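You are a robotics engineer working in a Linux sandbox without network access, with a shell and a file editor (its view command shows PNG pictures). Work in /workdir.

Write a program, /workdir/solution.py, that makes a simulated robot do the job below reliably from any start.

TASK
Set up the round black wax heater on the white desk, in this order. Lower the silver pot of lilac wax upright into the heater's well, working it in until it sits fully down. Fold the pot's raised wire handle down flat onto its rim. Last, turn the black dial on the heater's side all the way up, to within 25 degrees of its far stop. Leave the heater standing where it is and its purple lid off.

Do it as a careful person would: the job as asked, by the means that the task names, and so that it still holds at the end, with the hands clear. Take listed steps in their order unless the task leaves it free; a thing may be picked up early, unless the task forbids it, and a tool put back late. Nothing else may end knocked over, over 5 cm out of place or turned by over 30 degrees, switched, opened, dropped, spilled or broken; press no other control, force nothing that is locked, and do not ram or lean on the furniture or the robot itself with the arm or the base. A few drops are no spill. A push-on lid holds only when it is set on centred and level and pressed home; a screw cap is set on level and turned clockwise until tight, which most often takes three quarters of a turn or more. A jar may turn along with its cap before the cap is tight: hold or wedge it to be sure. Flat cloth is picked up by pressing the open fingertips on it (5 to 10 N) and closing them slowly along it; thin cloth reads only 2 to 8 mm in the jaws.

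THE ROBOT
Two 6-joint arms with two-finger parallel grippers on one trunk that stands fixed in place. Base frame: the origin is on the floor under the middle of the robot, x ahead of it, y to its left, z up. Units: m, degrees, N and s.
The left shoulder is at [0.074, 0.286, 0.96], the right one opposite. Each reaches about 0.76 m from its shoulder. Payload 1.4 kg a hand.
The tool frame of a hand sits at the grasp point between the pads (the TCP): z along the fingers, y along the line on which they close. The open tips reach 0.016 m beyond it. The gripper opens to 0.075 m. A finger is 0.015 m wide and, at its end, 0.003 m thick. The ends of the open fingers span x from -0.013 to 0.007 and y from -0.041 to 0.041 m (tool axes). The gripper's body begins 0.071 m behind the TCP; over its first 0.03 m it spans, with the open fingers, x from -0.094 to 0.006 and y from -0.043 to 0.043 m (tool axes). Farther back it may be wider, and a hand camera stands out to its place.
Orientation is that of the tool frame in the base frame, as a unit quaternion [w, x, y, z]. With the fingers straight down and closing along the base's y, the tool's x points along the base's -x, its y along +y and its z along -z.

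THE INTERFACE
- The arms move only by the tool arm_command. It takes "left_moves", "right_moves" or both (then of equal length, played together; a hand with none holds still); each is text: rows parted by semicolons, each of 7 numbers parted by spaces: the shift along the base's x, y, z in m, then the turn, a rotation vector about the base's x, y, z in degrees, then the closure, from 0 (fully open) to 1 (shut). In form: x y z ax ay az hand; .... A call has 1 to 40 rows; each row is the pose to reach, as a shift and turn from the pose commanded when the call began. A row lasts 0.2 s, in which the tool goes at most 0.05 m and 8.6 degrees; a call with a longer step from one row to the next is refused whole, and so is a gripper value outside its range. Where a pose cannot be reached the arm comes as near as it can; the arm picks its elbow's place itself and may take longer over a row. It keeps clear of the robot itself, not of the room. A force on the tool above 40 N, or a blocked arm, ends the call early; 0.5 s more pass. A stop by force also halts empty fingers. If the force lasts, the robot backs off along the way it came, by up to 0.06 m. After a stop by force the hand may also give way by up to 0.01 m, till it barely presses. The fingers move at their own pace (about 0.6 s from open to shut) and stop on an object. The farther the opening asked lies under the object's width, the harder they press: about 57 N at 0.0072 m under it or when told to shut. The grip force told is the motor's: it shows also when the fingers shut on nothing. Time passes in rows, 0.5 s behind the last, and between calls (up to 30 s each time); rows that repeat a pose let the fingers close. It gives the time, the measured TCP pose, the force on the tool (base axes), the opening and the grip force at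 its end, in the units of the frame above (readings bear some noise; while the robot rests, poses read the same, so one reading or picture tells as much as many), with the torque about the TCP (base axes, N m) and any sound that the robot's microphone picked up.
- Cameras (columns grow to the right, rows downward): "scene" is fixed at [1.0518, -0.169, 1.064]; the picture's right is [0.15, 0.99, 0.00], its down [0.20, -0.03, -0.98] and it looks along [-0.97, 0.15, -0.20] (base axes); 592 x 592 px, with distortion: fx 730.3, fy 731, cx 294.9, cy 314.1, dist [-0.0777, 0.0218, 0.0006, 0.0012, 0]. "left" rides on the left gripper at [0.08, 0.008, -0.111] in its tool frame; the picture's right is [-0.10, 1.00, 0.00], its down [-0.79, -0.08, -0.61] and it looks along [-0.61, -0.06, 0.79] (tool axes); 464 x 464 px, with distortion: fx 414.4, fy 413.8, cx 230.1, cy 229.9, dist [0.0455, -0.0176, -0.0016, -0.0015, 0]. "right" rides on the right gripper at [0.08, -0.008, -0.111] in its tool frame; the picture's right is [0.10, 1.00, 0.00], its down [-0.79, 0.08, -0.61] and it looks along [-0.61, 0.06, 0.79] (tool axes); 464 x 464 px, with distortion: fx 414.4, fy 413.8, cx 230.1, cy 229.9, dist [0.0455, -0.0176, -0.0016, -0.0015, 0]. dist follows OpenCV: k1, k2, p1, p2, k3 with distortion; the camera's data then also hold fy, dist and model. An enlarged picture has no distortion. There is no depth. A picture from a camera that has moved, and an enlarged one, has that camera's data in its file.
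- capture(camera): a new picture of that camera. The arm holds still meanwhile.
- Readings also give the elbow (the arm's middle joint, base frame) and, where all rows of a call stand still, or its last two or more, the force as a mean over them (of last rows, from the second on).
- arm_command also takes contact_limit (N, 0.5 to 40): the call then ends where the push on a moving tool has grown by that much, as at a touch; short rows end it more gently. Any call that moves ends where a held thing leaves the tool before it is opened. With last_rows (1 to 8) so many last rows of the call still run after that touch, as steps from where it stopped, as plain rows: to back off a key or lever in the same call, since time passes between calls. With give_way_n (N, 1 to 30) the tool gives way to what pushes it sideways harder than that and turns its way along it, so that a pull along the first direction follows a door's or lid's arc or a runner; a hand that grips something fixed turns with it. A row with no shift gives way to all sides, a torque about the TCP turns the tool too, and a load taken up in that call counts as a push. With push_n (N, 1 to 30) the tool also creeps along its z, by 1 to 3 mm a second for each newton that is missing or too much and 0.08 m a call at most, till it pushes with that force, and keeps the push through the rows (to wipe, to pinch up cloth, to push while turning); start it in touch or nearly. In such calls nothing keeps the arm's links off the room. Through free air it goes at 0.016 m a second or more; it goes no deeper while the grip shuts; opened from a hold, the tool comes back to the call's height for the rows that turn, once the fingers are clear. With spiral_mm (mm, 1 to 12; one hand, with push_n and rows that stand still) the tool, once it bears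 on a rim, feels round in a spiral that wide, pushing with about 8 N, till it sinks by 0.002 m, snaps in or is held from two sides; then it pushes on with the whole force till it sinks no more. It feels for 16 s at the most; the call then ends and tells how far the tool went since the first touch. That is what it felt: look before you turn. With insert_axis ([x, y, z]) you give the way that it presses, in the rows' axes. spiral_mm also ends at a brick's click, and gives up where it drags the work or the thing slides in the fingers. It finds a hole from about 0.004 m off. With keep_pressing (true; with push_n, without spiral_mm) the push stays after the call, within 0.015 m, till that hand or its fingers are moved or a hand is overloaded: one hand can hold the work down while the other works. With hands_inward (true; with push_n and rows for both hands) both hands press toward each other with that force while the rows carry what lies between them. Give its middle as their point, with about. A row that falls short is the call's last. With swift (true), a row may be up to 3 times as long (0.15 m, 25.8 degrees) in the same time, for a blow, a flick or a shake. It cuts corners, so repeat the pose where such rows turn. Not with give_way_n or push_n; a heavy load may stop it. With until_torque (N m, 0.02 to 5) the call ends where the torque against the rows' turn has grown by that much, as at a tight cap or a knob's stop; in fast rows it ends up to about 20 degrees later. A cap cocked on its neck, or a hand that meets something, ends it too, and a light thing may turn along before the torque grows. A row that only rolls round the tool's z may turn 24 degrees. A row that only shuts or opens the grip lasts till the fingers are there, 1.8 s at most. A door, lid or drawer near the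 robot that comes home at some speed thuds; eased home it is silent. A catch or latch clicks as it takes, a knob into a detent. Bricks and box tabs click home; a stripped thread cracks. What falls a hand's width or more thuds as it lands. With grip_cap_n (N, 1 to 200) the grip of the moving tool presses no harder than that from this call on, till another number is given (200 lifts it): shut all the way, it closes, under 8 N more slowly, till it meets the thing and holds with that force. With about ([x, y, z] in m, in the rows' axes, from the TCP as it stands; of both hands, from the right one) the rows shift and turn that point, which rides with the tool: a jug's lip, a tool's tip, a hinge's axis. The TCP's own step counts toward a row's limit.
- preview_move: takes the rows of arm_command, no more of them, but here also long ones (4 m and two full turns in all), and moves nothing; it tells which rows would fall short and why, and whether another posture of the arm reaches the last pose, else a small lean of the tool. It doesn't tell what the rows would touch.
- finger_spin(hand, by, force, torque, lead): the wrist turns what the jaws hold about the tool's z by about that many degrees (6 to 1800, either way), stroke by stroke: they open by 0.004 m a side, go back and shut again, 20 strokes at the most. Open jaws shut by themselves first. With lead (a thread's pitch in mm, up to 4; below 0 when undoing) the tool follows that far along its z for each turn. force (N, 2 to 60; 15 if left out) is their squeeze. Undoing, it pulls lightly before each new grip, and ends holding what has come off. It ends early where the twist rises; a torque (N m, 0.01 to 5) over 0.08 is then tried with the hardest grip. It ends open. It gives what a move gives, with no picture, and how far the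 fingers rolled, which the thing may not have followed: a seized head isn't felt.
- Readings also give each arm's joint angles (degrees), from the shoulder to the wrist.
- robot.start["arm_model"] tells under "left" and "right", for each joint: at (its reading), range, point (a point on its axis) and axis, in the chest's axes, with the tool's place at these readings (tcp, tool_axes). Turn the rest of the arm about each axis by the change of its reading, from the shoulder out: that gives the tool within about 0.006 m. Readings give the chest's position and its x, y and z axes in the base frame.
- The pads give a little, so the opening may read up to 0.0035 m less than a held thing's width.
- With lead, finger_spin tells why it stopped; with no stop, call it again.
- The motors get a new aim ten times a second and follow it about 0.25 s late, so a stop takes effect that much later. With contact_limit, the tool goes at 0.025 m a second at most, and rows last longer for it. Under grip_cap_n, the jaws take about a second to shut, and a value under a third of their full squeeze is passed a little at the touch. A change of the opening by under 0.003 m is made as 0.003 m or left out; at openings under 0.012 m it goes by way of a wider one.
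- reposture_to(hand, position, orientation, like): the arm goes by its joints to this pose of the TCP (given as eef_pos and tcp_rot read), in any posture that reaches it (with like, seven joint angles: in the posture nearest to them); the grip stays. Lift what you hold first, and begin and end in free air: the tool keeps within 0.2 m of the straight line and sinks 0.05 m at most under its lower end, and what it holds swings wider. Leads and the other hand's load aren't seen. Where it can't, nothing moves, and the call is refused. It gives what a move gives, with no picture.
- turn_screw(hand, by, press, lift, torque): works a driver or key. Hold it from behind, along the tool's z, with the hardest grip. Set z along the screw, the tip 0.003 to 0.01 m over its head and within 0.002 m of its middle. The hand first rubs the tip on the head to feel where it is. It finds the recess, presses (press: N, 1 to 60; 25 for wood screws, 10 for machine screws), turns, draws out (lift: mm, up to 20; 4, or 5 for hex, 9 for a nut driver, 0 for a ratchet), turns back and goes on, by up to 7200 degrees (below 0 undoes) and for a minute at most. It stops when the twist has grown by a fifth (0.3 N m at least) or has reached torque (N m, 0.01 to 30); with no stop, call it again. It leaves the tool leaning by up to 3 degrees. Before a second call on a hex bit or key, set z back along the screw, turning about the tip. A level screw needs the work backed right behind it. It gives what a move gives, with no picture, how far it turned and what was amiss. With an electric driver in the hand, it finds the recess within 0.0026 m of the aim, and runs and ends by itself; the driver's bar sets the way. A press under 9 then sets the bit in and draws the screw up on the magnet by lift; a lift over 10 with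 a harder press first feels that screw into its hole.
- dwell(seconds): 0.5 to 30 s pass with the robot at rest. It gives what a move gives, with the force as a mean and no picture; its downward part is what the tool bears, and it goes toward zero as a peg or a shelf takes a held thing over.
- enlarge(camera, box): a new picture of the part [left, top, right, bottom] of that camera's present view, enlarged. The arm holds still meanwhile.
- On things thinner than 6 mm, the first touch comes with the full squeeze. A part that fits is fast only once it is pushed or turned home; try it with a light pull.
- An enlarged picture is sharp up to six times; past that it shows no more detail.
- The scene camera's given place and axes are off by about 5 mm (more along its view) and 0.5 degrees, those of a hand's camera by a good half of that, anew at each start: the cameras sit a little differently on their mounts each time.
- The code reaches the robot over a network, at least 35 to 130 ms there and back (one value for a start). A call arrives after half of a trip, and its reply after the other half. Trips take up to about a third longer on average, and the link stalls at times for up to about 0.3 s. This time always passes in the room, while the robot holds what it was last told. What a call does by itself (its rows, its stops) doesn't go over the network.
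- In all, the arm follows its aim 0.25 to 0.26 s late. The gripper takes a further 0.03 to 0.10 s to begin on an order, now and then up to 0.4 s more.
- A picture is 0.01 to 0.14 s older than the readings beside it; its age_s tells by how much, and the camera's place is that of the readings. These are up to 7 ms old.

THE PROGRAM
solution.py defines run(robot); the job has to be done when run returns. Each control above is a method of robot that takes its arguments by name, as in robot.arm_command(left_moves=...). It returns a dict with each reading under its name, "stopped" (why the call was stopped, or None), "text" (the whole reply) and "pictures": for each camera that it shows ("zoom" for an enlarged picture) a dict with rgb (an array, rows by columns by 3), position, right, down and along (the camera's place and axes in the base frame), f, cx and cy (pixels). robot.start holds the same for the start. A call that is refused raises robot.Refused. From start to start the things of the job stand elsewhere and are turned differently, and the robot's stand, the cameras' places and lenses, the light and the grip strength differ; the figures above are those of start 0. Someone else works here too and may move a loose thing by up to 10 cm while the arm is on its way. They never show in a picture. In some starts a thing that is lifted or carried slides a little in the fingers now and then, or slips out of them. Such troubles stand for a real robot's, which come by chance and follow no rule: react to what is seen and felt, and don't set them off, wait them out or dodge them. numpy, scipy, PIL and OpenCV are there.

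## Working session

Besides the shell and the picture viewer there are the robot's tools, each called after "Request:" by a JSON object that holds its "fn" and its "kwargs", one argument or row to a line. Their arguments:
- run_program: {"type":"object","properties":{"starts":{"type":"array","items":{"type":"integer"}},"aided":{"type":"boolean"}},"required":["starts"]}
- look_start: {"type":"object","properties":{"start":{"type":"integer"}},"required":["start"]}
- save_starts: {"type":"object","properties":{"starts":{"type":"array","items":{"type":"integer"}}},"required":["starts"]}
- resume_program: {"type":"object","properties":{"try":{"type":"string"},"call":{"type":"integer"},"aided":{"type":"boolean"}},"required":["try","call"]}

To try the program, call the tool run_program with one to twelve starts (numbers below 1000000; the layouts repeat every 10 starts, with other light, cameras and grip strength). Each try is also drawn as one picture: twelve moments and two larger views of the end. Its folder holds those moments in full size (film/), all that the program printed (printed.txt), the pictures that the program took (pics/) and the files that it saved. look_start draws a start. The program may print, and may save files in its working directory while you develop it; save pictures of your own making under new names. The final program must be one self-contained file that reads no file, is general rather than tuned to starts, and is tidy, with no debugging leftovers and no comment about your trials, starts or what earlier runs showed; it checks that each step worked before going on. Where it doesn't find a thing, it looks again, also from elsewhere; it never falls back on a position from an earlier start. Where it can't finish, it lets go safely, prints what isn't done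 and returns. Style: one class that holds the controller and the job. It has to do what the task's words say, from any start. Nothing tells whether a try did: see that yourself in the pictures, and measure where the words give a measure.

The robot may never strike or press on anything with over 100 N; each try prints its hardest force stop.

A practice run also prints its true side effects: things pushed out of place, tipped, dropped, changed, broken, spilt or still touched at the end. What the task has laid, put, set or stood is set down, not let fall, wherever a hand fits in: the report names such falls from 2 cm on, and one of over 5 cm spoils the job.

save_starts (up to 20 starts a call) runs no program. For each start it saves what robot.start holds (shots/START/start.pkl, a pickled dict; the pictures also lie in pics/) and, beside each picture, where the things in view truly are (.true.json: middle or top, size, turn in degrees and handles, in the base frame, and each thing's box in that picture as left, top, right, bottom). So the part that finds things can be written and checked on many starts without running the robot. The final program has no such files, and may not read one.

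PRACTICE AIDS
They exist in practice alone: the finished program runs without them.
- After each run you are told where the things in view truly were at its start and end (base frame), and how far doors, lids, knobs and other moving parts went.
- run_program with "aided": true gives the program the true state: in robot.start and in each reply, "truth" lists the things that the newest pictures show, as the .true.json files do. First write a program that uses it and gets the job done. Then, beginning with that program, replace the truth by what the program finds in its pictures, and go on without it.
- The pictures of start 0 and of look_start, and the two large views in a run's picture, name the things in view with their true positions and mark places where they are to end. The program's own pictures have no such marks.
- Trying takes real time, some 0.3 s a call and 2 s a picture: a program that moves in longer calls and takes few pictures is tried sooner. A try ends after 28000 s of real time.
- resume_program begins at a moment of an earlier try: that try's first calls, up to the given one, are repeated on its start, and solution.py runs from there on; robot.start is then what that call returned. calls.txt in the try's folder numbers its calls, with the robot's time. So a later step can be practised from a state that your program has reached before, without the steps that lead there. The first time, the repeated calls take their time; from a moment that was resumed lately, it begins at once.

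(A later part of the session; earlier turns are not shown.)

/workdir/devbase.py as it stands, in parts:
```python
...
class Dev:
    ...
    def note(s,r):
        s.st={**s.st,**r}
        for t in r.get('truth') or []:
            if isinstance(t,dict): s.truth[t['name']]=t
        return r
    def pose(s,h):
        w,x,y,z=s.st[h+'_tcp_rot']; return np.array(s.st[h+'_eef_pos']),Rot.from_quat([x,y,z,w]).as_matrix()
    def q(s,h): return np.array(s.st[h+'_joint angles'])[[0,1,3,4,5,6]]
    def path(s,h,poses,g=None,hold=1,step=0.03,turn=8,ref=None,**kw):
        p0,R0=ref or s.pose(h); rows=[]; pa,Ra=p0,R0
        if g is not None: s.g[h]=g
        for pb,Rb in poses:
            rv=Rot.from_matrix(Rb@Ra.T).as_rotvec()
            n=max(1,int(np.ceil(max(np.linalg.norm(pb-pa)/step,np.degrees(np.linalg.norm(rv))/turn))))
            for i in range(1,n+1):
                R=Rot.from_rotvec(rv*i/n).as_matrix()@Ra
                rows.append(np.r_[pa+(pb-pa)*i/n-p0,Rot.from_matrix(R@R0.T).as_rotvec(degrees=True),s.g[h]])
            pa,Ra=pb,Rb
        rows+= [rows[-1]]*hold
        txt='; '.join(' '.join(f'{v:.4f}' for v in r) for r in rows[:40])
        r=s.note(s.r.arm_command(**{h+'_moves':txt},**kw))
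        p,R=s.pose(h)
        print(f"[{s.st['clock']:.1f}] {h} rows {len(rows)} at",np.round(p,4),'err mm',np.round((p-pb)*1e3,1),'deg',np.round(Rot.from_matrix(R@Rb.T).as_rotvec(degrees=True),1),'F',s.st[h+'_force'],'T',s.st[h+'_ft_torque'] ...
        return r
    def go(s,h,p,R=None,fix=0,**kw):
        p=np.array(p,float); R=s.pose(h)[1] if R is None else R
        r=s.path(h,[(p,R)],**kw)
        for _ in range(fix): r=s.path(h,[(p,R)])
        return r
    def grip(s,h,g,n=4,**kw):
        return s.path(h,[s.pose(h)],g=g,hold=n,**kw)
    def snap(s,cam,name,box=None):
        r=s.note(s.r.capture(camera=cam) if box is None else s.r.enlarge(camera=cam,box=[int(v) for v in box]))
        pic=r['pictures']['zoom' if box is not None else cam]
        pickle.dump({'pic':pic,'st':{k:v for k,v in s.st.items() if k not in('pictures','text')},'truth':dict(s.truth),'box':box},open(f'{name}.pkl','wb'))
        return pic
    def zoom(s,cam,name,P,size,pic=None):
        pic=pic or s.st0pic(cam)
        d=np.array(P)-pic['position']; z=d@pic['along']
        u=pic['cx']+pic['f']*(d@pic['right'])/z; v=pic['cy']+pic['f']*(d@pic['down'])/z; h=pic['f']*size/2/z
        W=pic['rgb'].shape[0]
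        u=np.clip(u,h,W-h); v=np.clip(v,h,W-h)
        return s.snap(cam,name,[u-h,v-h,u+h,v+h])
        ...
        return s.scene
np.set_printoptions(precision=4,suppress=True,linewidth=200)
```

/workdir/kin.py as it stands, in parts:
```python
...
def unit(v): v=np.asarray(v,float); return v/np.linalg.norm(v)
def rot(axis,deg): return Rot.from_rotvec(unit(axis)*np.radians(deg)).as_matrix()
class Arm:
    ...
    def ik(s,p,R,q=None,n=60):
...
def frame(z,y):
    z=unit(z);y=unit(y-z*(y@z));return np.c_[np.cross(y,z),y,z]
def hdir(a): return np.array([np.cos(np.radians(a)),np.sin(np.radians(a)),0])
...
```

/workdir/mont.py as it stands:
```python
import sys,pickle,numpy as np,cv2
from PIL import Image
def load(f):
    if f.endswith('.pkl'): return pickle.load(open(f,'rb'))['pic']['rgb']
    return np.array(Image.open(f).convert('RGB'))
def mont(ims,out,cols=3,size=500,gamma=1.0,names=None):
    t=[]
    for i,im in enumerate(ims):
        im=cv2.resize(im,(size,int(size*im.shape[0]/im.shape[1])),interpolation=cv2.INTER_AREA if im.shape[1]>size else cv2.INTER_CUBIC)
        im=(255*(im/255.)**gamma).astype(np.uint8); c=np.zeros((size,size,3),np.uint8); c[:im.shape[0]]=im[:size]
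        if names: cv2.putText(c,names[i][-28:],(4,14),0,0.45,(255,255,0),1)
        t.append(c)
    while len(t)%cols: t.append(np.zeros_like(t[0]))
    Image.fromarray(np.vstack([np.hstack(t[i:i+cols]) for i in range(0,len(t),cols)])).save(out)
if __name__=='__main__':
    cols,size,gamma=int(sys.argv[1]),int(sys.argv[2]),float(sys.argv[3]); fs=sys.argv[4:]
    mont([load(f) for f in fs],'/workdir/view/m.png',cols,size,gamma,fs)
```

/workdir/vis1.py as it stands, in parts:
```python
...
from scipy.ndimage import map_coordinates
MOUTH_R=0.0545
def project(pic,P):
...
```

```bash
cd /workdir; sed -i 's/MOUTH_R=0.0545/MOUTH_R=0.0536/' vis1.py; cat > mk.sh <<'E'
cat kin.py armmodel.py vis1.py devbase.py $1 > solution.py
E
cat > e2.py <<'E'
def look_at(P,az,tilt,dist):
    R=pose(az,tilt); return P-R@np.array([-0.61,0,0.79])*dist-R@np.array([0.08,0,-0.111]),R
def run(robot):
    d=Dev(robot); T=d.truth
    def tp(tag):
        d.note(robot.capture(camera='scene'))
        print('   TRUTH',tag,T['wax pot']['centre'],T['wax pot']['yaw'],'tilt',T['wax pot']['tilt'],'handle',T['pot handle']['now'],T['pot handle']['handles'][0],'heater',T['wax heater']['centre'])
    top=np.array(T['pot handle']['handles'][0]); H=np.array(T['wax heater']['centre']); a=unit(T['pot handle']['axis'])
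    d.go('left',*look_at(H+[0,0,0.05],-50,10,0.3))
    d.snap('left','l0')
    base=np.array([0.06,-0.3,0]); az=np.degrees(np.arctan2(*(top-base)[[1,0]]))
    A=d.arm['right']
    for tilt in range(25,75,5):
        z=pose(az,tilt)[:,2]; y=np.cross(z,a)
        y=y if y@hdir(az+90)>0 else -y
        R=frame(z,y); q,e=A.ik(top+[0,0,0.02],R)
        if e<1e-3 and q[2]>45: break
    print('tilt',tilt,q)
    d.go('right',top-0.08*z+[0,0,0.02],R,fix=1); d.snap('right','r0')
    d.go('right',top-0.04*z,R,fix=1); d.snap('right','r1')
    d.go('right',top+0.002*z,R,fix=1); d.snap('right','r2'); d.zoom('scene','s2',top-[0,0,0.03],0.2); tp('pre')
    d.grip('right',1.0); tp('grip'); d.snap('right','r3'); d.zoom('scene','s3',top-[0,0,0.03],0.2)
    p,_=d.pose('right')
    d.go('right',p+[0,0,0.03],R,step=0.01); tp('lift'); d.snap('right','r4')
    az2=np.degrees(np.arctan2(*(H-base)[[1,0]])); R2=rot(Z,az2-az)@R
    u=unit((top-H)*[1,1,0]); mid=H+u*0.18; mid[2]=p[2]+0.03
    d.go('right',mid,R2,step=0.02); d.go('right',mid+[0,0,0.085],R2,step=0.02); tp('up')
    d.go('right',[H[0],H[1],p[2]+0.11],R2,step=0.02,fix=1); tp('over'); d.snap('right','r5'); d.snap('left','l5'); d.zoom('scene','s5',H+[0,0,0.09],0.25)
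    for i in range(2):
        e=(H-T['wax pot']['centre'])*[1,1,0]
        d.go('right',d.pose('right')[0]+e,R2); tp('corr')
    for k in range(6):
        r=d.go('right',d.pose('right')[0]-[0,0,0.016],R2,step=0.008); tp('down')
        if T['wax pot']['centre'][2]<0.798: break
    d.snap('right','r6'); d.snap('left','l6'); d.zoom('scene','s6',H+[0,0,0.06],0.2)
    d.grip('right',0.5); tp('open')
    d.go('right',d.pose('right')[0]-0.06*R2[:,2],R2); tp('back')
    d.snap('right','r7'); d.snap('left','l7'); d.zoom('scene','s7',H+[0,0,0.06],0.2)
E
sh mk.sh e2.py
```

```text
(no output)
```

Request:
{"fn": "run_program", "kwargs": {
  "starts": [1,8],
  "aided": true
}}

```text
start 1: the program ran to its end; ended at 34 s after 56 calls; force stops 0; side effects: none; picture: runs/003_start1/film.png
truly, at the start (base frame, m): wax pot middle [0.558, -0.177, 0.773], turned -171.0 degrees; wax heater well top [0.417, 0.001, 0.764], turned -45.0 degrees; pot handle middle [0.558, -0.177, 0.846], turned to 90.0 degrees (shut 0.0, open 100.0); heater dial middle [0.455, -0.085, 0.786], turned to 0.0 degrees (shut 0.0, open 240.0); wax heater middle [0.417, 0.001, 0.783], turned -45.0 degrees; wax heater lid middle [0.255, 0.212, 0.76], turned -45.0 degrees; wax heater cord middle [0.487, 0.052, 0.747]; wax heater plug middle [0.533, 0.113, 0.76], turned -27.0 degrees; screw middle [0.299, 0.377, 0.742], turned -38.0 degrees; round mouse mat middle [0.564, 0.178, 0.741], turned -45.0 degrees; mouse middle [0.554, 0.235, 0.761], turned -37.0 degrees; mouse cord middle [0.541, 0.279, 0.752]; silver striped mouse middle [0.614, 0.185, 0.761], turned -31.0 degrees; screw middle [0.331, 0.411, 0.742], turned -35.0 degrees; screw middle [0.348, 0.411, 0.742], turned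 -25.0 degrees
truly, at the end (base frame, m): wax pot middle [0.417, 0.003, 0.836], turned -152.0 degrees; pot handle middle [0.424, 0.002, 0.893], turned to 14.8 degrees (shut 0.0, open 100.0); heater dial middle [0.455, -0.085, 0.786], turned to 0.0 degrees (shut 0.0, open 240.0); wax heater middle [0.417, 0.001, 0.783], turned -45.0 degrees; wax heater cord middle [0.487, 0.052, 0.747]; wax heater plug middle [0.533, 0.113, 0.76], turned -27.0 degrees; wax heater lid middle [0.255, 0.212, 0.76], turned -45.0 degrees; round mouse mat middle [0.564, 0.178, 0.741], turned -45.0 degrees; silver striped mouse middle [0.614, 0.185, 0.761], turned -31.0 degrees; mouse middle [0.554, 0.235, 0.761], turned -37.0 degrees; mouse cord middle [0.541, 0.279, 0.752]; screw middle [0.299, 0.377, 0.742], turned -38.0 degrees; screw middle [0.331, 0.411, 0.742], turned -35.0 degrees; screw middle [0.348, 0.411, 0.742], turned -25.0 degrees; laptop power brick middle [0.735, 0.13, 0.754], turned -53.0 degrees; ctrl key middle [0.801, 0.02, 0.764], slid to -0.0 (shut 0.0, open 0.003)
truly, parts that move: pot handle turns from 0 (shut) to 100 (open) degrees: 90 at the start, 14.3 to 92.2 on the way, 14.8 at the end; heater dial turns from 0 (shut) to 240 (open) degrees: 0 at the start, 0 to 0 on the way, 0 at the end; ctrl key slides from 0 (shut) to 3 (open) mm: -0 at the start, -0 to -0 on the way, -0 at the end; fn key slides from 0 (shut) to 3 (open) mm: -0 at the start, -0 to -0 on the way, -0 at the end; alt key slides from 0 (shut) to 3 (open) mm: -0 at the start, -0 to -0 on the way, -0 at the end; x key slides from 0 (shut) to 3 (open) mm: -0 at the start, -0 to -0 on the way, -0 at the end
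428, -0.018, 0.877] -145.0 tilt 2 handle 91.3 [0.43, -0.017, 0.972] heater [0.417, 0.001, 0.783]
[23.3] right rows 4 at [ 0.4314 -0.019   0.9575] err mm [-1.2 -1.9  0.2] deg [-0.3 -0.1  0.2] F [5.0, 2.9, -2.0] T [0.02, 0.05, 0.07] w 0.0025 gf 51.9 q [36.4 30.2 72.3 52.7 88.7  2.2]  
   TRUTH down [0.428, -0.02, 0.861] -146.0 tilt 1 handle 91.3 [0.429, -0.019, 0.956] heater [0.417, 0.001, 0.783]
[24.7] right rows 4 at [ 0.4318 -0.0172  0.9514] err mm [0.4 1.8 9.9] deg [ 0.7 -0.8 -0.1] F [7.0, 4.9, 4.8] T [-0.22, 0.19, 0.08] w 0.0025 gf 51.9 q [36.5 29.3 75.3 49.4 88.5  2.6]  
   TRUTH down [0.431, -0.021, 0.856] -146.0 tilt 8 handle 81.2 [0.429, -0.017, 0.951] heater [0.417, 0.001, 0.783]
[26.1] right rows 4 at [ 0.4314 -0.0157  0.9495] err mm [-0.4  1.5 14.1] deg [ 1.4 -0.9  0.1] F [2.8, 1.9, 4.2] T [0.03, 0.11, 0.09] w 0.0025 gf 51.6 q [36.4 28.9 76.5 48.1 87.8  2.6]  
   TRUTH down [0.429, -0.018, 0.856] -146.0 tilt 14 handle 71.0 [0.428, -0.015, 0.95] heater [0.417, 0.001, 0.783]
[27.4] right rows 4 at [ 0.4292 -0.0107  0.9397] err mm [-2.2  5.   6.2] deg [ 1.4 -0.2  0.5] F [-3.3, -1.2, 3.1] T [0.09, 0.02, 0.05] w 0.0025 gf 52.2 q [36.9 29.8 77.1 47.  87.5  2.9]  
   TRUTH down [0.424, -0.009, 0.853] -148.0 tilt 29 handle 42.6 [0.425, -0.009, 0.94] heater [0.417, 0.001, 0.783]
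[28.8] right rows 4 at [ 0.4272 -0.0049  0.9216] err mm [-2.   5.8 -2.1] deg [1.  0.9 0.7] F [-1.0, 1.6, 2.7] T [0.18, 0.05, 0.07] w 0.0028 gf 52.3 q [37.6 31.8 78.1 45.3 87.4  3.4]  
   TRUTH down [0.418, -0.001, 0.844] -149.0 tilt 43 handle 17.4 [0.423, -0.003, 0.921] heater [0.417, 0.001, 0.783]
[30.2] right rows 4 at [ 0.4343 -0.0109  0.9103] err mm [ 7.1 -6.   4.7] deg [-0.7 -1.7 -0.4] F [1.8, 0.5, 5.4] T [0.05, 0.29, 0.19] w 0.0034 gf 51.8 q [37.6 31.6 81.1 41.4 90.6  3.3]  
   TRUTH down [0.417, 0.003, 0.836] -152.0 tilt 35 handle 14.3 [0.431, -0.01, 0.91] heater [0.417, 0.001, 0.783]
[33.0] right rows 5 at [ 0.4333 -0.0097  0.9112] err mm [-1.   1.2  0.9] deg [0.1 0.2 0.3] F [0.5, -0.5, 0.1] T [-0.05, 0.0, -0.02] w 0.0372 gf 0.0 q [37.7 31.5 81.1 41.5 90.2  3.1]  
   TRUTH open [0.417, 0.003, 0.836] -152.0 tilt 35 handle 14.8 [0.432, -0.01, 0.91] heater [0.417, 0.001, 0.783]
[33.8] right rows 3 at [ 0.4333 -0.0097  0.9112] err mm [ 19.4  16.3 -54.4] deg [-0.5 -1.6 -0.2] F [-0.8, -0.2, 0.2] T [-0.05, 0.03, 0.0] w 0.0372 gf 0.1 q [37.7 31.5 81.1 41.5 90.2  3.1]  
   TRUTH back [0.417, 0.003, 0.836] -152.0 tilt 35 handle 14.8 [0.432, -0.01, 0.91] heater [0.417, 0.001, 0.783]

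start 8: the program ran to its end; ended at 28 s after 46 calls; force stops 0; side effects: none; picture: runs/003_start8/film.png
truly, at the start (base frame, m): wax pot middle [0.657, -0.153, 0.773], turned 96.0 degrees; wax heater well top [0.417, 0.001, 0.764], turned -45.0 degrees; pot handle middle [0.657, -0.153, 0.846], turned to 90.0 degrees (shut 0.0, open 100.0); heater dial middle [0.455, -0.085, 0.786], turned to 0.0 degrees (shut 0.0, open 240.0); wax heater lid middle [0.255, 0.212, 0.76], turned -45.0 degrees; wax heater middle [0.417, 0.001, 0.783], turned -45.0 degrees; wax heater cord middle [0.487, 0.052, 0.747]; wax heater plug middle [0.533, 0.113, 0.76], turned -27.0 degrees; mouse middle [0.554, 0.235, 0.761], turned -37.0 degrees; round mouse mat middle [0.564, 0.178, 0.741], turned -45.0 degrees; mouse cord middle [0.541, 0.279, 0.752]; silver striped mouse middle [0.614, 0.185, 0.761], turned -31.0 degrees
truly, at the end (base frame, m): wax pot middle [0.682, -0.222, 0.773], turned 96.0 degrees; wax heater well top [0.417, 0.001, 0.764], turned -45.0 degrees; pot handle middle [0.682, -0.222, 0.846], turned to 90.0 degrees (shut 0.0, open 100.0); heater dial middle [0.455, -0.085, 0.786], turned to 0.0 degrees (shut 0.0, open 240.0); wax heater middle [0.417, 0.001, 0.783], turned -45.0 degrees; wax heater lid middle [0.255, 0.212, 0.76], turned -45.0 degrees; wax heater cord middle [0.487, 0.052, 0.747]; wax heater plug middle [0.533, 0.113, 0.76], turned -27.0 degrees; round mouse mat middle [0.564, 0.178, 0.741], turned -45.0 degrees; mouse middle [0.554, 0.235, 0.761], turned -37.0 degrees; mouse cord middle [0.541, 0.279, 0.752]; screw middle [0.299, 0.377, 0.742], turned -38.0 degrees; silver striped mouse middle [0.614, 0.185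, 0.761], turned -31.0 degrees; screw middle [0.312, 0.384, 0.742], turned -55.0 degrees; screw middle [0.329, 0.397, 0.742], turned -50.0 degrees; screw middle [0.313, 0.398, 0.742], turned -43.0 degrees
truly, parts that move: pot handle turns from 0 (shut) to 100 (open) degrees: 90 at the start, 90 to 90 on the way, 90 at the end; heater dial turns from 0 (shut) to 240 (open) degrees: 0 at the start, 0 to 0 on the way, 0 at the end; ctrl key slides from 0 (shut) to 3 (open) mm: -0 at the start, -0 to -0 on the way, -0 at the end; fn key slides from 0 (shut) to 3 (open) mm: -0 at the start, -0 to -0 on the way, -0 at the end; alt key slides from 0 (shut) to 3 (open) mm: -0 at the start, -0 to -0 on the way, -0 at the end; shift key slides from 0 (shut) to 3 (open) mm: -0 at the start, -0 to -0 on the way, -0 at the end; z key slides from 0 (shut) to 3 (open) mm: -0 at the start, -0 to -0 on the way, -0 at the end; space key slides from 0 (shut) to 3 (open) mm: -0 at the start, -0 to -0 on the way, -0 at the end
[ 0.5717 -0.1001  0.8971] err mm [ 3.2 -3.9  1.4] deg [ 0.1  0.5 -0.8] F [5.3, 1.6, 0.7] T [-0.05, 0.05, -0.05] w 0.0 gf 34.5 q [ 23.   34.5  87.5  24.4  80.5 -97.3]  
[18.9] right rows 6 at [ 0.5681 -0.0957  0.9777] err mm [-0.4  0.5 -3. ] deg [ 0.  -0.1  0.2] F [-0.8, -1.5, -3.9] T [0.02, -0.04, -0.01] w 0.0 gf 34.6 q [ 23.5  30.5  75.5  40.1  80.4 -97.7]  
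   TRUTH up [0.682, -0.222, 0.773] 96.0 tilt 0 handle 90.0 [0.682, -0.222, 0.868] heater [0.417, 0.001, 0.783]
[20.9] right rows 10 at [ 0.4612 -0.0258  0.9816] err mm [ 44.2 -26.8   5.9] deg [ 0.2 -0.2  0.7] F [3.8, 2.8, 0.2] T [-0.05, 0.08, 0.05] w 0.0 gf 34.5 q [ 39.2  17.2  93.8  33.7  89.1 -85.2]  
[21.7] right rows 3 at [ 0.4612 -0.0257  0.9816] err mm [ 44.2 -26.7   5.9] deg [ 0.2 -0.2  0.7] F [5.1, 2.3, 1.0] T [0.0, 0.02, 0.07] w 0.0 gf 34.7 q [ 39.2  17.2  93.8  33.7  89.1 -85.2]  
   TRUTH over [0.682, -0.222, 0.773] 96.0 tilt 0 handle 90.0 [0.682, -0.222, 0.868] heater [0.417, 0.001, 0.783]
[22.7] right rows 13 at [ 0.4612 -0.0257  0.9816] err mm [ 265. -223.    0.] deg [ 0.2 -0.2  0.7] F [3.8, 2.4, 0.9] T [-0.01, 0.09, 0.06] w 0.0 gf 34.6 q [ 39.2  17.2  93.8  33.7  89.1 -85.2]  
   TRUTH corr [0.682, -0.222, 0.773] 96.0 tilt 0 handle 90.0 [0.682, -0.222, 0.868] heater [0.417, 0.001, 0.783]
[23.5] right rows 13 at [ 0.4612 -0.0257  0.9816] err mm [ 265. -223.    0.] deg [ 0.2 -0.2  0.7] F [4.4, 3.4, 1.4] T [0.01, 0.05, 0.04] w 0.0 gf 34.8 q [ 39.2  17.2  93.8  33.7  89.1 -85.2]  
   TRUTH corr [0.682, -0.222, 0.773] 96.0 tilt 0 handle 90.0 [0.682, -0.222, 0.868] heater [0.417, 0.001, 0.783]
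[24.4] right rows 4 at [ 0.4612 -0.0256  0.9806] err mm [ 0.   0.1 15. ] deg [ 0.2 -0.2  0.7] F [4.7, 3.1, 2.2] T [-0.04, 0.06, 0.07] w 0.0 gf 34.5 q [ 39.2  17.2  94.1  33.5  89.1 -85.2]  
   TRUTH down [0.682, -0.222, 0.773] 96.0 tilt 0 handle 90.0 [0.682, -0.222, 0.868] heater [0.417, 0.001, 0.783]
[26.4] right rows 5 at [ 0.4608 -0.0255  0.9806] err mm [-0.4  0.1  0. ] deg [-0.1 -0.1 -0.3] F [0.5, -0.4, -1.5] T [0.01, 0.02, 0.07] w 0.038 gf 0.0 q [ 39.4  17.2  94.1  33.5  89.5 -84.8]  
   TRUTH open [0.682, -0.222, 0.773] 96.0 tilt 0 handle 90.0 [0.682, -0.222, 0.868] heater [0.417, 0.001, 0.783]
[27.4] right rows 4 at [ 0.4484 -0.0354  1.0046] err mm [ 13.9  12.3 -25.1] deg [ 0.1 -0.5  0.4] F [1.8, 1.2, -1.4] T [0.01, -0.02, 0.04] w 0.038 gf 0.1 q [ 39.5  13.2  93.8  37.6  89.5 -84.8]  
   TRUTH back [0.682, -0.222, 0.773] 96.0 tilt 0 handle 90.0 [0.682, -0.222, 0.868] heater [0.417, 0.001, 0.783]
```

```bash
cd /workdir; cut -c1-190 runs/003_start1/printed.txt | head -26; head -8 runs/003_start8/printed.txt | cut -c1-190; cd runs/003_start1; python3 ../../mont.py 4 440 0.7 r2.pkl s3.pkl r4.pkl s5.pkl l5.pkl r5.pkl s7.pkl ../003_start8/film/09*
```

```text
[2.2] left rows 8 at [0.3385 0.0951 0.9411] err mm [ 0.8 -0.4  1.9] deg [ 0.1 -0.3  0.1] F [0.8, -0.1, 1.0] T [0.07, 0.01, 0.04] w 0.075 gf 0.1 q [ 37.   16.7  93.4  60.   88.1 -12.7]  
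tilt 25 [13.3539 43.1737 67.0218 44.8008 89.7755  5.3268]
[4.8] right rows 10 at [ 0.5215 -0.1874  0.9614] err mm [-3.7 -2.3  0.9] deg [ 0.   0.5 -0.3] F [-3.8, -1.5, -0.4] T [0.02, 0.07, -0.02] w 0.075 gf 0.0 q [13.1 32.9 67.2 55.4 89.7  5.4]  
[5.7] right rows 2 at [ 0.5268 -0.1855  0.9616] err mm [ 1.6 -0.4  1.1] deg [ 0.2 -0.3 -0.2] F [-1.4, -1.6, -0.2] T [0.04, 0.08, 0.01] w 0.075 gf 0.0 q [13.2 33.6 66.2 54.9 89.7  5.4]  
[6.9] right rows 3 at [ 0.545  -0.1797  0.9101] err mm [3.4 1.4 5.8] deg [ 0.1 -0.4  0. ] F [-0.7, -0.8, 1.2] T [0.03, 0.08, -0.05] w 0.075 gf 0.0 q [13.4 38.5 69.9 46.1 89.7  5.3]  
[7.8] right rows 2 at [ 0.5404 -0.1809  0.8978] err mm [-1.2  0.2 -6.5] deg [-0.   0.3  0. ] F [2.7, 0.4, 0.7] T [0.0, 0.04, -0.03] w 0.075 gf 0.1 q [13.4 38.5 72.7 44.1 89.7  5.3]  
[9.0] right rows 3 at [ 0.556  -0.178   0.8659] err mm [-2.8 -1.2 -0.3] deg [-0.2  0.5  0. ] F [-1.1, -0.7, 0.8] T [0.04, 0.12, -0.05] w 0.075 gf 0.0 q [13.3 43.9 70.8 40.8 89.7  5.1]  
[10.0] right rows 2 at [ 0.5589 -0.177   0.8667] err mm [ 0.1 -0.2  0.5] deg [ 0.1 -0.1  0.3] F [-7.0, -1.6, -1.1] T [0.0, 0.05, -0.03] w 0.075 gf 0.0 q [13.3 44.1 70.2 40.5 89.7  5.1]  
   TRUTH pre [0.558, -0.177, 0.773] -171.0 tilt 0 handle 90.0 [0.558, -0.177, 0.868] heater [0.417, 0.001, 0.783]
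[12.1] right rows 5 at [ 0.5603 -0.1764  0.8671] err mm [1.4 0.6 0.4] deg [-0.1 -0.2 -0. ] F [-3.4, -0.3, -0.3] T [-0.01, -0.05, 0.01] w 0.0025 gf 52.1 q [13.4 44.2 70.1 40.3 89.8  5. ]  
   TRUTH grip [0.558, -0.177, 0.773] -172.0 tilt 0 handle 90.1 [0.558, -0.177, 0.868] heater [0.417, 0.001, 0.783]
[13.8] right rows 5 at [ 0.5543 -0.1781  0.8837] err mm [ -6.   -1.7 -13.4] deg [-0.5  1.7  0.3] F [-5.9, -1.6, -4.9] T [0.02, -0.04, 0.04] w 0.0025 gf 52.1 q [13.3 44.3 65.7 46.8 89.7  5. ]
   TRUTH lift [0.548, -0.18, 0.789] -172.0 tilt 2 handle 90.1 [0.552, -0.179, 0.884] heater [0.417, 0.001, 0.783]
[15.4] right rows 5 at [ 0.5333 -0.1406  0.8882] err mm [ 4.5 -0.5 -8.9] deg [ 0.1  1.1 -1. ] F [6.0, 0.6, -2.6] T [0.05, -0.03, -0.05] w 0.0025 gf 51.4 q [ 16.7  42.2  68.1  47.4  80.4 -14.
[17.2] right rows 6 at [ 0.5275 -0.1398  0.991 ] err mm [-1.3  0.3  8.9] deg [ 0.3 -0.8  0.2] F [-4.0, -2.5, -5.3] T [-0.01, -0.05, -0.08] w 0.0025 gf 51.9 q [ 17.   40.6  47.7  67.7  80.4 -
   TRUTH up [0.526, -0.142, 0.896] -146.0 tilt 1 handle 90.1 [0.525, -0.141, 0.991] heater [0.417, 0.001, 0.783]
[19.4] right rows 10 at [ 0.4326 -0.0172  0.9733] err mm [ 15.6 -18.2  -3.8] deg [-0.7  0.8  1. ] F [7.2, 3.9, 0.2] T [-0.02, 0.08, 0.08] w 0.0025 gf 52.1 q [36.4 32.  65.7 58.5 88.1  1.4]  
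[20.1] right rows 2 at [ 0.4326 -0.0171  0.9733] err mm [ 15.6 -18.1  -3.8] deg [-0.7  0.8  1. ] F [5.6, 3.9, -1.0] T [0.04, 0.07, 0.07] w 0.0025 gf 52.3 q [36.4 32.  65.6 58.5 88.   1.4]  
   TRUTH over [0.428, -0.019, 0.877] -145.0 tilt 2 handle 91.3 [0.43, -0.017, 0.972] heater [0.417, 0.001, 0.783]
[21.1] right rows 2 at [ 0.4326 -0.0171  0.9733] err mm [ 11. -20.   0.] deg [-0.7  0.8  1. ] F [5.7, 3.6, 0.4] T [0.0, 0.01, 0.01] w 0.0025 gf 51.7 q [36.4 32.  65.6 58.5 88.   1.4]  
   TRUTH corr [0.428, -0.018, 0.877] -145.0 tilt 2 handle 91.3 [0.43, -0.017, 0.972] heater [0.417, 0.001, 0.783]
[21.9] right rows 2 at [ 0.4326 -0.0171  0.9733] err mm [ 11. -19.   0.] deg [-0.7  0.8  1. ] F [5.8, 4.1, -0.8] T [-0.04, 0.06, 0.05] w 0.0025 gf 51.8 q [36.4 32.  65.6 58.5 88.   1.4]  
   TRUTH corr [0.428, -0.018, 0.877] -145.0 tilt 2 handle 91.3 [0.43, -0.017, 0.972] heater [0.417, 0.001, 0.783]
[23.3] right rows 4 at [ 0.4314 -0.019   0.9575] err mm [-1.2 -1.9  0.2] deg [-0.3 -0.1  0.2] F [5.0, 2.9, -2.0] T [0.02, 0.05, 0.07] w 0.0025 gf 51.9 q [36.4 30.2 72.3 52.7 88.7  2.2]  
   TRUTH down [0.428, -0.02, 0.861] -146.0 tilt 1 handle 91.3 [0.429, -0.019, 0.956] heater [0.417, 0.001, 0.783]
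[24.7] right rows 4 at [ 0.4318 -0.0172  0.9514] err mm [0.4 1.8 9.9] deg [ 0.7 -0.8 -0.1] F [7.0, 4.9, 4.8] T [-0.22, 0.19, 0.08] w 0.0025 gf 51.9 q [36.5 29.3 75.3 49.4 88.5  2.6]  
[2.2] left rows 8 at [0.3383 0.0949 0.9436] err mm [ 0.6 -0.6  4.4] deg [-0.2 -0.6  0.1] F [0.7, -1.0, 2.0] T [0.07, -0.01, 0.02] w 0.075 gf 0.1 q [ 37.   16.3  93.3  60.1  88.  -12.6]  
tilt 35 [ 18.6038  53.481   56.9806  34.6281  92.7326 -79.9461]
[5.6] right rows 14 at [ 0.6083 -0.1643  0.9564] err mm [-4.1 -0.3  2.9] deg [-0.   0.2 -0.1] F [-5.4, -1.5, -1.4] T [-0.06, 0.01, -0.02] w 0.075 gf 0.2 q [ 19.2  37.8  68.7  38.7  93.1 -79.
[6.6] right rows 2 at [ 0.6128 -0.1633  0.9536] err mm [0.4 0.7 0.1] deg [ 0.   0.1 -0. ] F [-6.5, -0.9, -0.1] T [-0.01, 0.04, -0.06] w 0.075 gf 0.0 q [ 19.1  38.9  67.6  38.6  93.1 -79.4]  
[7.8] right rows 3 at [ 0.6343 -0.1582  0.9009] err mm [-0.4  0.3  0.1] deg [ 0.1  0.1 -0.2] F [-7.4, -2.1, -1.0] T [0.0, 0.02, -0.05] w 0.075 gf 0.1 q [ 18.9  46.5  66.6  32.2  92.9 -79.6] 
[8.7] right rows 2 at [ 0.6368 -0.1575  0.9027] err mm [2.1 1.  1.9] deg [-0.2 -0.5  0.2] F [-3.5, -0.1, 0.7] T [-0.01, 0.04, -0.02] w 0.075 gf 0.1 q [ 18.9  46.5  66.5  31.6  93.  -80.1]  
[9.9] right rows 3 at [ 0.6585 -0.1522  0.8672] err mm [0.4 0.5 0.8] deg [ 0.1 -0.3  0.3] F [-7.1, -2.9, 0.6] T [-0.03, -0.02, -0.06] w 0.075 gf 0.0 q [ 18.6  54.6  59.9  30.2  92.6 -80.2]  
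[10.9] right rows 2 at [ 0.6591 -0.1521  0.8662] err mm [ 1.   0.6 -0.2] deg [ 0.1 -0.2  0.1] F [-6.2, -1.9, -0.2] T [0.01, -0.08, 0.01] w 0.075 gf 0.0 q [ 18.6  55.   59.2  30.7  92.7 -80. 
```

View /workdir/view/m.png

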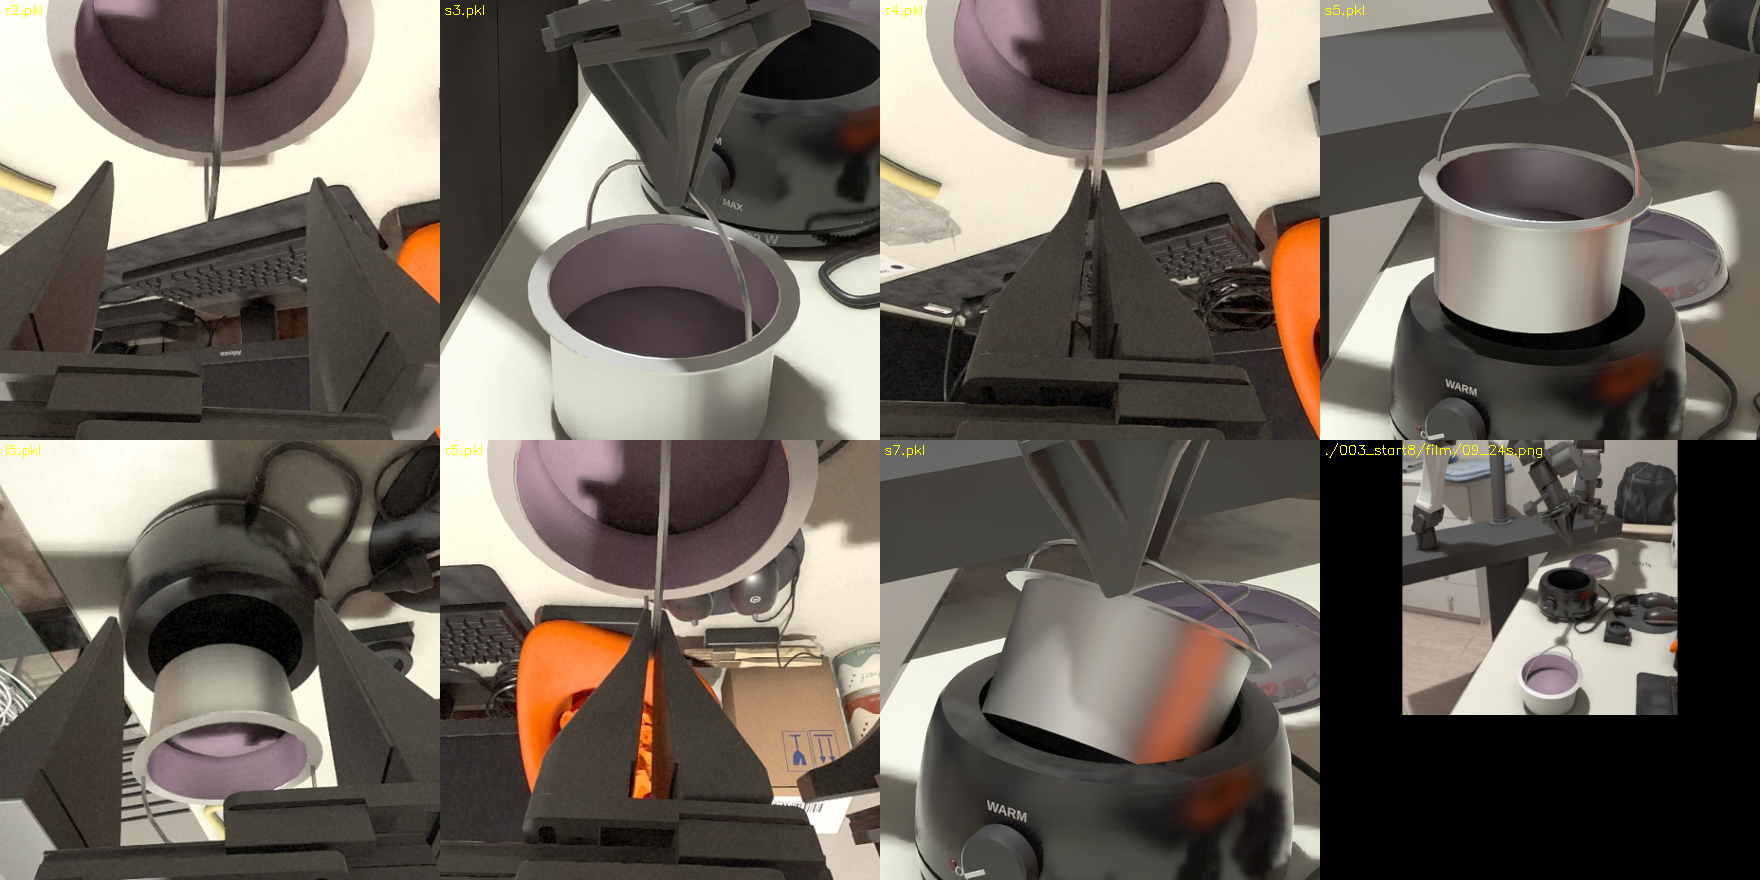

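```bash
cd /workdir; python3 - <<'E'
s=open('devbase.py').read()
a=s.index("        print(f\"[{s.st['clock']")
b=s.index("        return r\n    def go")
s=s[:a]+'''        extra=[f'{k}: {v}' for k,v in r.items() if not k.startswith(('left_','right_','chest')) and k not in('text','clock','truth','pictures') and v is not None and 'joints allow' not in k]
        s.cmd[h]=(s.cmd[h][0]+rows[-1][:3],Rot.from_rotvec(rows[-1][3:6],degrees=True).as_matrix()@s.cmd[h][1])
        if s.verbose or extra: print(f"[{s.st['clock']:.1f}] {h[0]} n{len(rows)}",np.round(p,3),'err',np.round((p-pb)*1e3,1),'off',np.round((p-s.cmd[h][0])*1e3,1),'deg',np.round(Rot.from_matrix(R@Rb.T).as_rotvec(degrees=True),1),'F',s.st[h+'_force'],'w',s.st[h+'_width'],*extra)
'''+s[b:]
s=s.replace("        s.g={h:","        s.cmd={h:s.pose(h) for h in s.arm}; s.verbose=True\n        s.g={h:")
s=s.replace("np.set_printoptions",'''    def tp(s,tag):
        T=s.truth
        s.note(s.r.capture(camera='scene'))
        print('   TRUTH',tag,T['wax pot']['centre'],T['wax pot']['yaw'],'tilt',T['wax pot']['tilt'],'handle',T['pot handle']['now'],T['pot handle']['handles'][0],'heater',T['wax heater']['centre'],T['wax heater']['yaw'],'dial',T['heater dial']['now'])
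def look_at(P,az,tilt,dist):
    R=pose(az,tilt); return P-R@np.array([-0.61,0,0.79])*dist-R@np.array([0.08,0,-0.111]),R
np.set_printoptions''')
open('devbase.py','w').write(s)
E
cat > e3.py <<'E'
def run(robot):
    d=Dev(robot); T=d.truth; h='right'
    d.go('left',[0.3,0.3,1.0],pose(0,0))
    R=pose(40,30); p=np.array([0.417,0.0,0.98])
    d.go(h,p,R,ref=d.cmd[h],hold=3)
    d.verbose=False
    def show(tag): print(tag,'off',np.round((d.pose(h)[0]-d.cmd[h][0])*1e3,1),'F',d.st[h+'_force'])
    for name,u in (('z',-Z),('rad',hdir(40)),('tan',hdir(130))):
        out=[]
        for k in [1,2,3,4,5,6,7,8,7,6,5,4,3,2,1,0]:
            d.go(h,p+u*0.002*k,R,ref=d.cmd[h],hold=0); out.append(round(float((d.pose(h)[0]-p)@u*1e3),1))
        print(name,out); show('')
    for rep in range(2):
      for u in (Z,-Z,hdir(40),-hdir(40),hdir(130),-hdir(130)):
        d.go(h,p+u*0.03,R,ref=d.cmd[h],hold=0)
        if rep==0:
            d.go(h,p,R,ref=d.cmd[h],hold=0); show('fast'); d.note(robot.dwell(seconds=2)); show('  dwell')
        else:
            d.go(h,p,R,ref=d.cmd[h],hold=0,step=0.003); show('slow')
E
sh mk.sh e3.py
```

```text
(no output)
```

Request:
{"fn": "run_program", "kwargs": {
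  "starts": [1]
}}

```text
start 1: the program ran to its end; ended at 88 s after 80 calls; force stops 0; side effects: none; picture: runs/004_start1/film.png
truly, at the start (base frame, m): wax pot middle [0.558, -0.177, 0.773], turned -171.0 degrees; wax heater well top [0.417, 0.001, 0.764], turned -45.0 degrees; pot handle middle [0.558, -0.177, 0.846], turned to 90.0 degrees (shut 0.0, open 100.0); heater dial middle [0.455, -0.085, 0.786], turned to 0.0 degrees (shut 0.0, open 240.0); wax heater middle [0.417, 0.001, 0.783], turned -45.0 degrees; wax heater lid middle [0.255, 0.212, 0.76], turned -45.0 degrees; wax heater cord middle [0.487, 0.052, 0.747]; wax heater plug middle [0.533, 0.113, 0.76], turned -27.0 degrees; screw middle [0.299, 0.377, 0.742], turned -38.0 degrees; round mouse mat middle [0.564, 0.178, 0.741], turned -45.0 degrees; mouse middle [0.554, 0.235, 0.761], turned -37.0 degrees; mouse cord middle [0.541, 0.279, 0.752]; silver striped mouse middle [0.614, 0.185, 0.761], turned -31.0 degrees; screw middle [0.331, 0.411, 0.742], turned -35.0 degrees; screw middle [0.348, 0.411, 0.742], turned -25.0 degrees
truly, at the end (base frame, m): wax pot middle [0.558, -0.177, 0.773], turned -171.0 degrees; wax heater well top [0.417, 0.001, 0.764], turned -45.0 degrees; pot handle middle [0.558, -0.177, 0.846], turned to 90.0 degrees (shut 0.0, open 100.0); heater dial middle [0.455, -0.085, 0.786], turned to 0.0 degrees (shut 0.0, open 240.0); wax heater middle [0.417, 0.001, 0.783], turned -45.0 degrees; wax heater cord middle [0.487, 0.052, 0.747]; wax heater lid middle [0.255, 0.212, 0.76], turned -45.0 degrees; screw middle [0.299, 0.377, 0.742], turned -38.0 degrees; wax heater plug middle [0.533, 0.113, 0.76], turned -27.0 degrees;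 screw middle [0.331, 0.411, 0.742], turned -35.0 degrees; screw middle [0.348, 0.411, 0.742], turned -25.0 degrees; round mouse mat middle [0.564, 0.178, 0.741], turned -45.0 degrees; mouse cord middle [0.541, 0.279, 0.752]; silver striped mouse middle [0.614, 0.185, 0.761], turned -31.0 degrees; mouse middle [0.554, 0.235, 0.761], turned -37.0 degrees; lacquer tin lid middle [0.561, 0.534, 0.888], turned -51.0 degrees
truly, parts that move: pot handle turns from 0 (shut) to 100 (open) degrees: 90 at the start, 90 to 90 on the way, 90 at the end; heater dial turns from 0 (shut) to 240 (open) degrees: 0 at the start, 0 to 0 on the way, 0 at the end
[2.6] l n10 [0.3   0.301 0.998] err [ 0.1  0.9 -1.8] off [ 0.1  0.9 -1.8] deg [0.5 0.  0.2] F [-1.6, 0.7, -1.8] w 0.075
[5.7] r n13 [ 0.415 -0.004  0.98 ] err [-2.  -3.7 -0.1] off [-2.  -3.7 -0.1] deg [-0.1  0.4 -0.4] F [-5.1, -2.9, -2.2] w 0.075
z [-0.3, -0.8, 1.0, 3.3, 5.1, 6.4, 9.6, 10.2, 11.7, 11.7, 8.8, 6.9, 4.3, 2.5, 0.7, -1.8]
 off [ 0.9 -1.3  1.8] F [-4.5, -3.7, -2.8]
rad [1.9, 4.2, 5.2, 7.6, 9.9, 11.8, 13.4, 15.8, 15.7, 14.0, 11.2, 8.6, 7.3, 4.6, 3.1, 0.9]
 off [ 1.3 -0.1 -4.3] F [5.4, 4.1, 2.1]
tan [-0.1, 1.8, 3.5, 6.6, 8.7, 10.3, 12.7, 14.1, 13.8, 11.8, 11.7, 10.9, 7.4, 5.0, 3.2, 1.0]
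 off [-0.5  0.9 -5. ] F [1.2, 3.2, -0.2]
fast off [-0.2  0.5 -2. ] F [6.4, 5.0, 2.9]
  dwell off [-0.2  0.4 -2.2] F [3.3, 3.4, 2.5]
fast off [-0.5  0.8 -6.8] F [-4.1, -3.6, -3.2]
  dwell off [-0.1  0.9 -5.4] F [-2.1, -0.3, -1.6]
fast off [ 0.1  0.9 -5.1] F [5.7, 5.7, 2.7]
  dwell off [ 0.   0.8 -5.3] F [3.9, 4.4, 1.4]
fast off [-1.2 -0.6  2.1] F [-6.8, -5.9, -3.1]
  dwell off [-1.3 -0.4  2.1] F [-4.4, -2.9, -1.4]
fast off [-1.   1.1  0.8] F [0.6, 2.1, 1.5]
  dwell off [-0.8  1.   0.7] F [0.5, 0.2, 0.8]
fast off [ 0.5 -0.6  2.7] F [-1.5, -3.0, -0.6]
  dwell off [ 0.3 -0.4  2.7] F [-1.9, -1.3, -1.1]
slow off [ 0.  -0.5  1.3] F [2.4, 0.3, 1.5]
slow off [ 0.5 -0.7 -3. ] F [-4.7, -4.6, -2.8]
slow off [ 0.5 -0.1 -5. ] F [5.9, 5.5, 2.0]
slow off [-0.1 -0.7  1.8] F [-4.5, -2.9, -1.9]
slow off [-0.6  1.9  0.4] F [-1.2, -0.8, -0.4]
slow off [ 1.4 -0.5  0.6] F [-0.2, -1.0, 0.5]
```

```bash
cd /workdir; python3 - <<'E'
s=open('devbase.py').read()
s=s.replace("p0,R0=ref or s.pose(h)","p0,R0=s.cmd[h]")
s=s.replace("s.path(h,[s.pose(h)],g=g","s.path(h,[s.cmd[h]],g=g").replace("R=s.pose(h)[1] if R is None","R=s.cmd[h][1] if R is None")
s=s.replace("        if s.verbose or extra","        if r['stopped'] or any('reach' in k or 'short' in k for k in r): s.cmd[h]=s.pose(h)\n        if s.verbose or extra")
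open('devbase.py','w').write(s)
E
cat > e4.py <<'E'
def run(robot):
    d=Dev(robot); T=d.truth; h='right'
    H=np.array(T['wax heater']['centre'])
    d.go('left',H+0.19*hdir(115)+[0,0,0.22],pose(-65,12))
    d.snap('left','l0')
    base=np.array([0.06,-0.3,0]); A=d.arm['right']
    for back in (0.08,0.04,-0.002):
        d.tp('')
        top=np.array(T['pot handle']['handles'][0]); a=unit(T['pot handle']['axis'])
        az=np.degrees(np.arctan2(*(top-base)[[1,0]]))
        for tilt in range(25,75,5):
            z=pose(az,tilt)[:,2]; y=np.cross(z,a)
            y=y if y@hdir(az+90)>0 else -y
            R=frame(z,y); q,e=A.ik(top+[0,0,0.02],R)
            if e<1e-3 and q[2]>45: break
        d.go(h,top-back*z+[0,0,max(back,0)/4],R); d.snap(h,f'r{back}')
    print('tilt',tilt,q)
    d.grip(h,1.0); d.tp('grip'); d.snap(h,'r3'); d.zoom('scene','s3',top-[0,0,0.03],0.2)
    p=d.cmd[h][0]
    d.go(h,p+[0,0,0.03],R,step=0.01); d.tp('lift'); d.snap(h,'r4')
    az2=np.degrees(np.arctan2(*(H-base)[[1,0]])); R2=rot(Z,az2-az)@R
    u=unit((top-H)*[1,1,0]); mid=H+u*0.18; mid[2]=p[2]+0.03
    d.go(h,mid,R2,step=0.02); d.go(h,mid+[0,0,0.085],R2,step=0.02); d.tp('up')
    d.go(h,[H[0],H[1],p[2]+0.11],R2,step=0.02); d.tp('over'); d.snap(h,'r5'); d.snap('left','l5'); d.zoom('scene','s5',H+[0,0,0.09],0.25)
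    d.verbose=False
    for off in ([0.004,0,0],[0,0.004,0],[-0.004,0,0],[0,-0.004,0],[0,0,0]):
        print('OFFSET',off)
        c=d.cmd[h][0].copy(); c[2]=p[2]+0.11; d.go(h,c,step=0.01); d.note(robot.capture(camera='scene'))
        for i in range(2):
            e=(H+off-T['wax pot']['centre'])*[1,1,0]
            d.go(h,d.cmd[h][0]+e); d.note(robot.capture(camera='scene'))
        d.tp('corr')
        for k in range(4):
            r=d.go(h,d.cmd[h][0]-[0,0,0.022],step=0.006); d.tp('down '+str(d.st['right_force'])+str(np.round(d.pose(h)[0]-d.cmd[h][0],3)))
            if T['wax pot']['centre'][2]<0.798 or T['wax pot']['tilt']>8: break
    d.verbose=True
    d.snap(h,'r6'); d.snap('left','l6'); d.zoom('scene','s6',H+[0,0,0.06],0.2)
    d.grip(h,0.5); d.tp('open')
    d.go(h,d.cmd[h][0]-0.06*R2[:,2],R2); d.tp('back')
    d.snap(h,'r7'); d.snap('left','l7'); d.zoom('scene','s7',H+[0,0,0.06],0.2)
E
sh mk.sh e4.py
```

```text
(no output)
```

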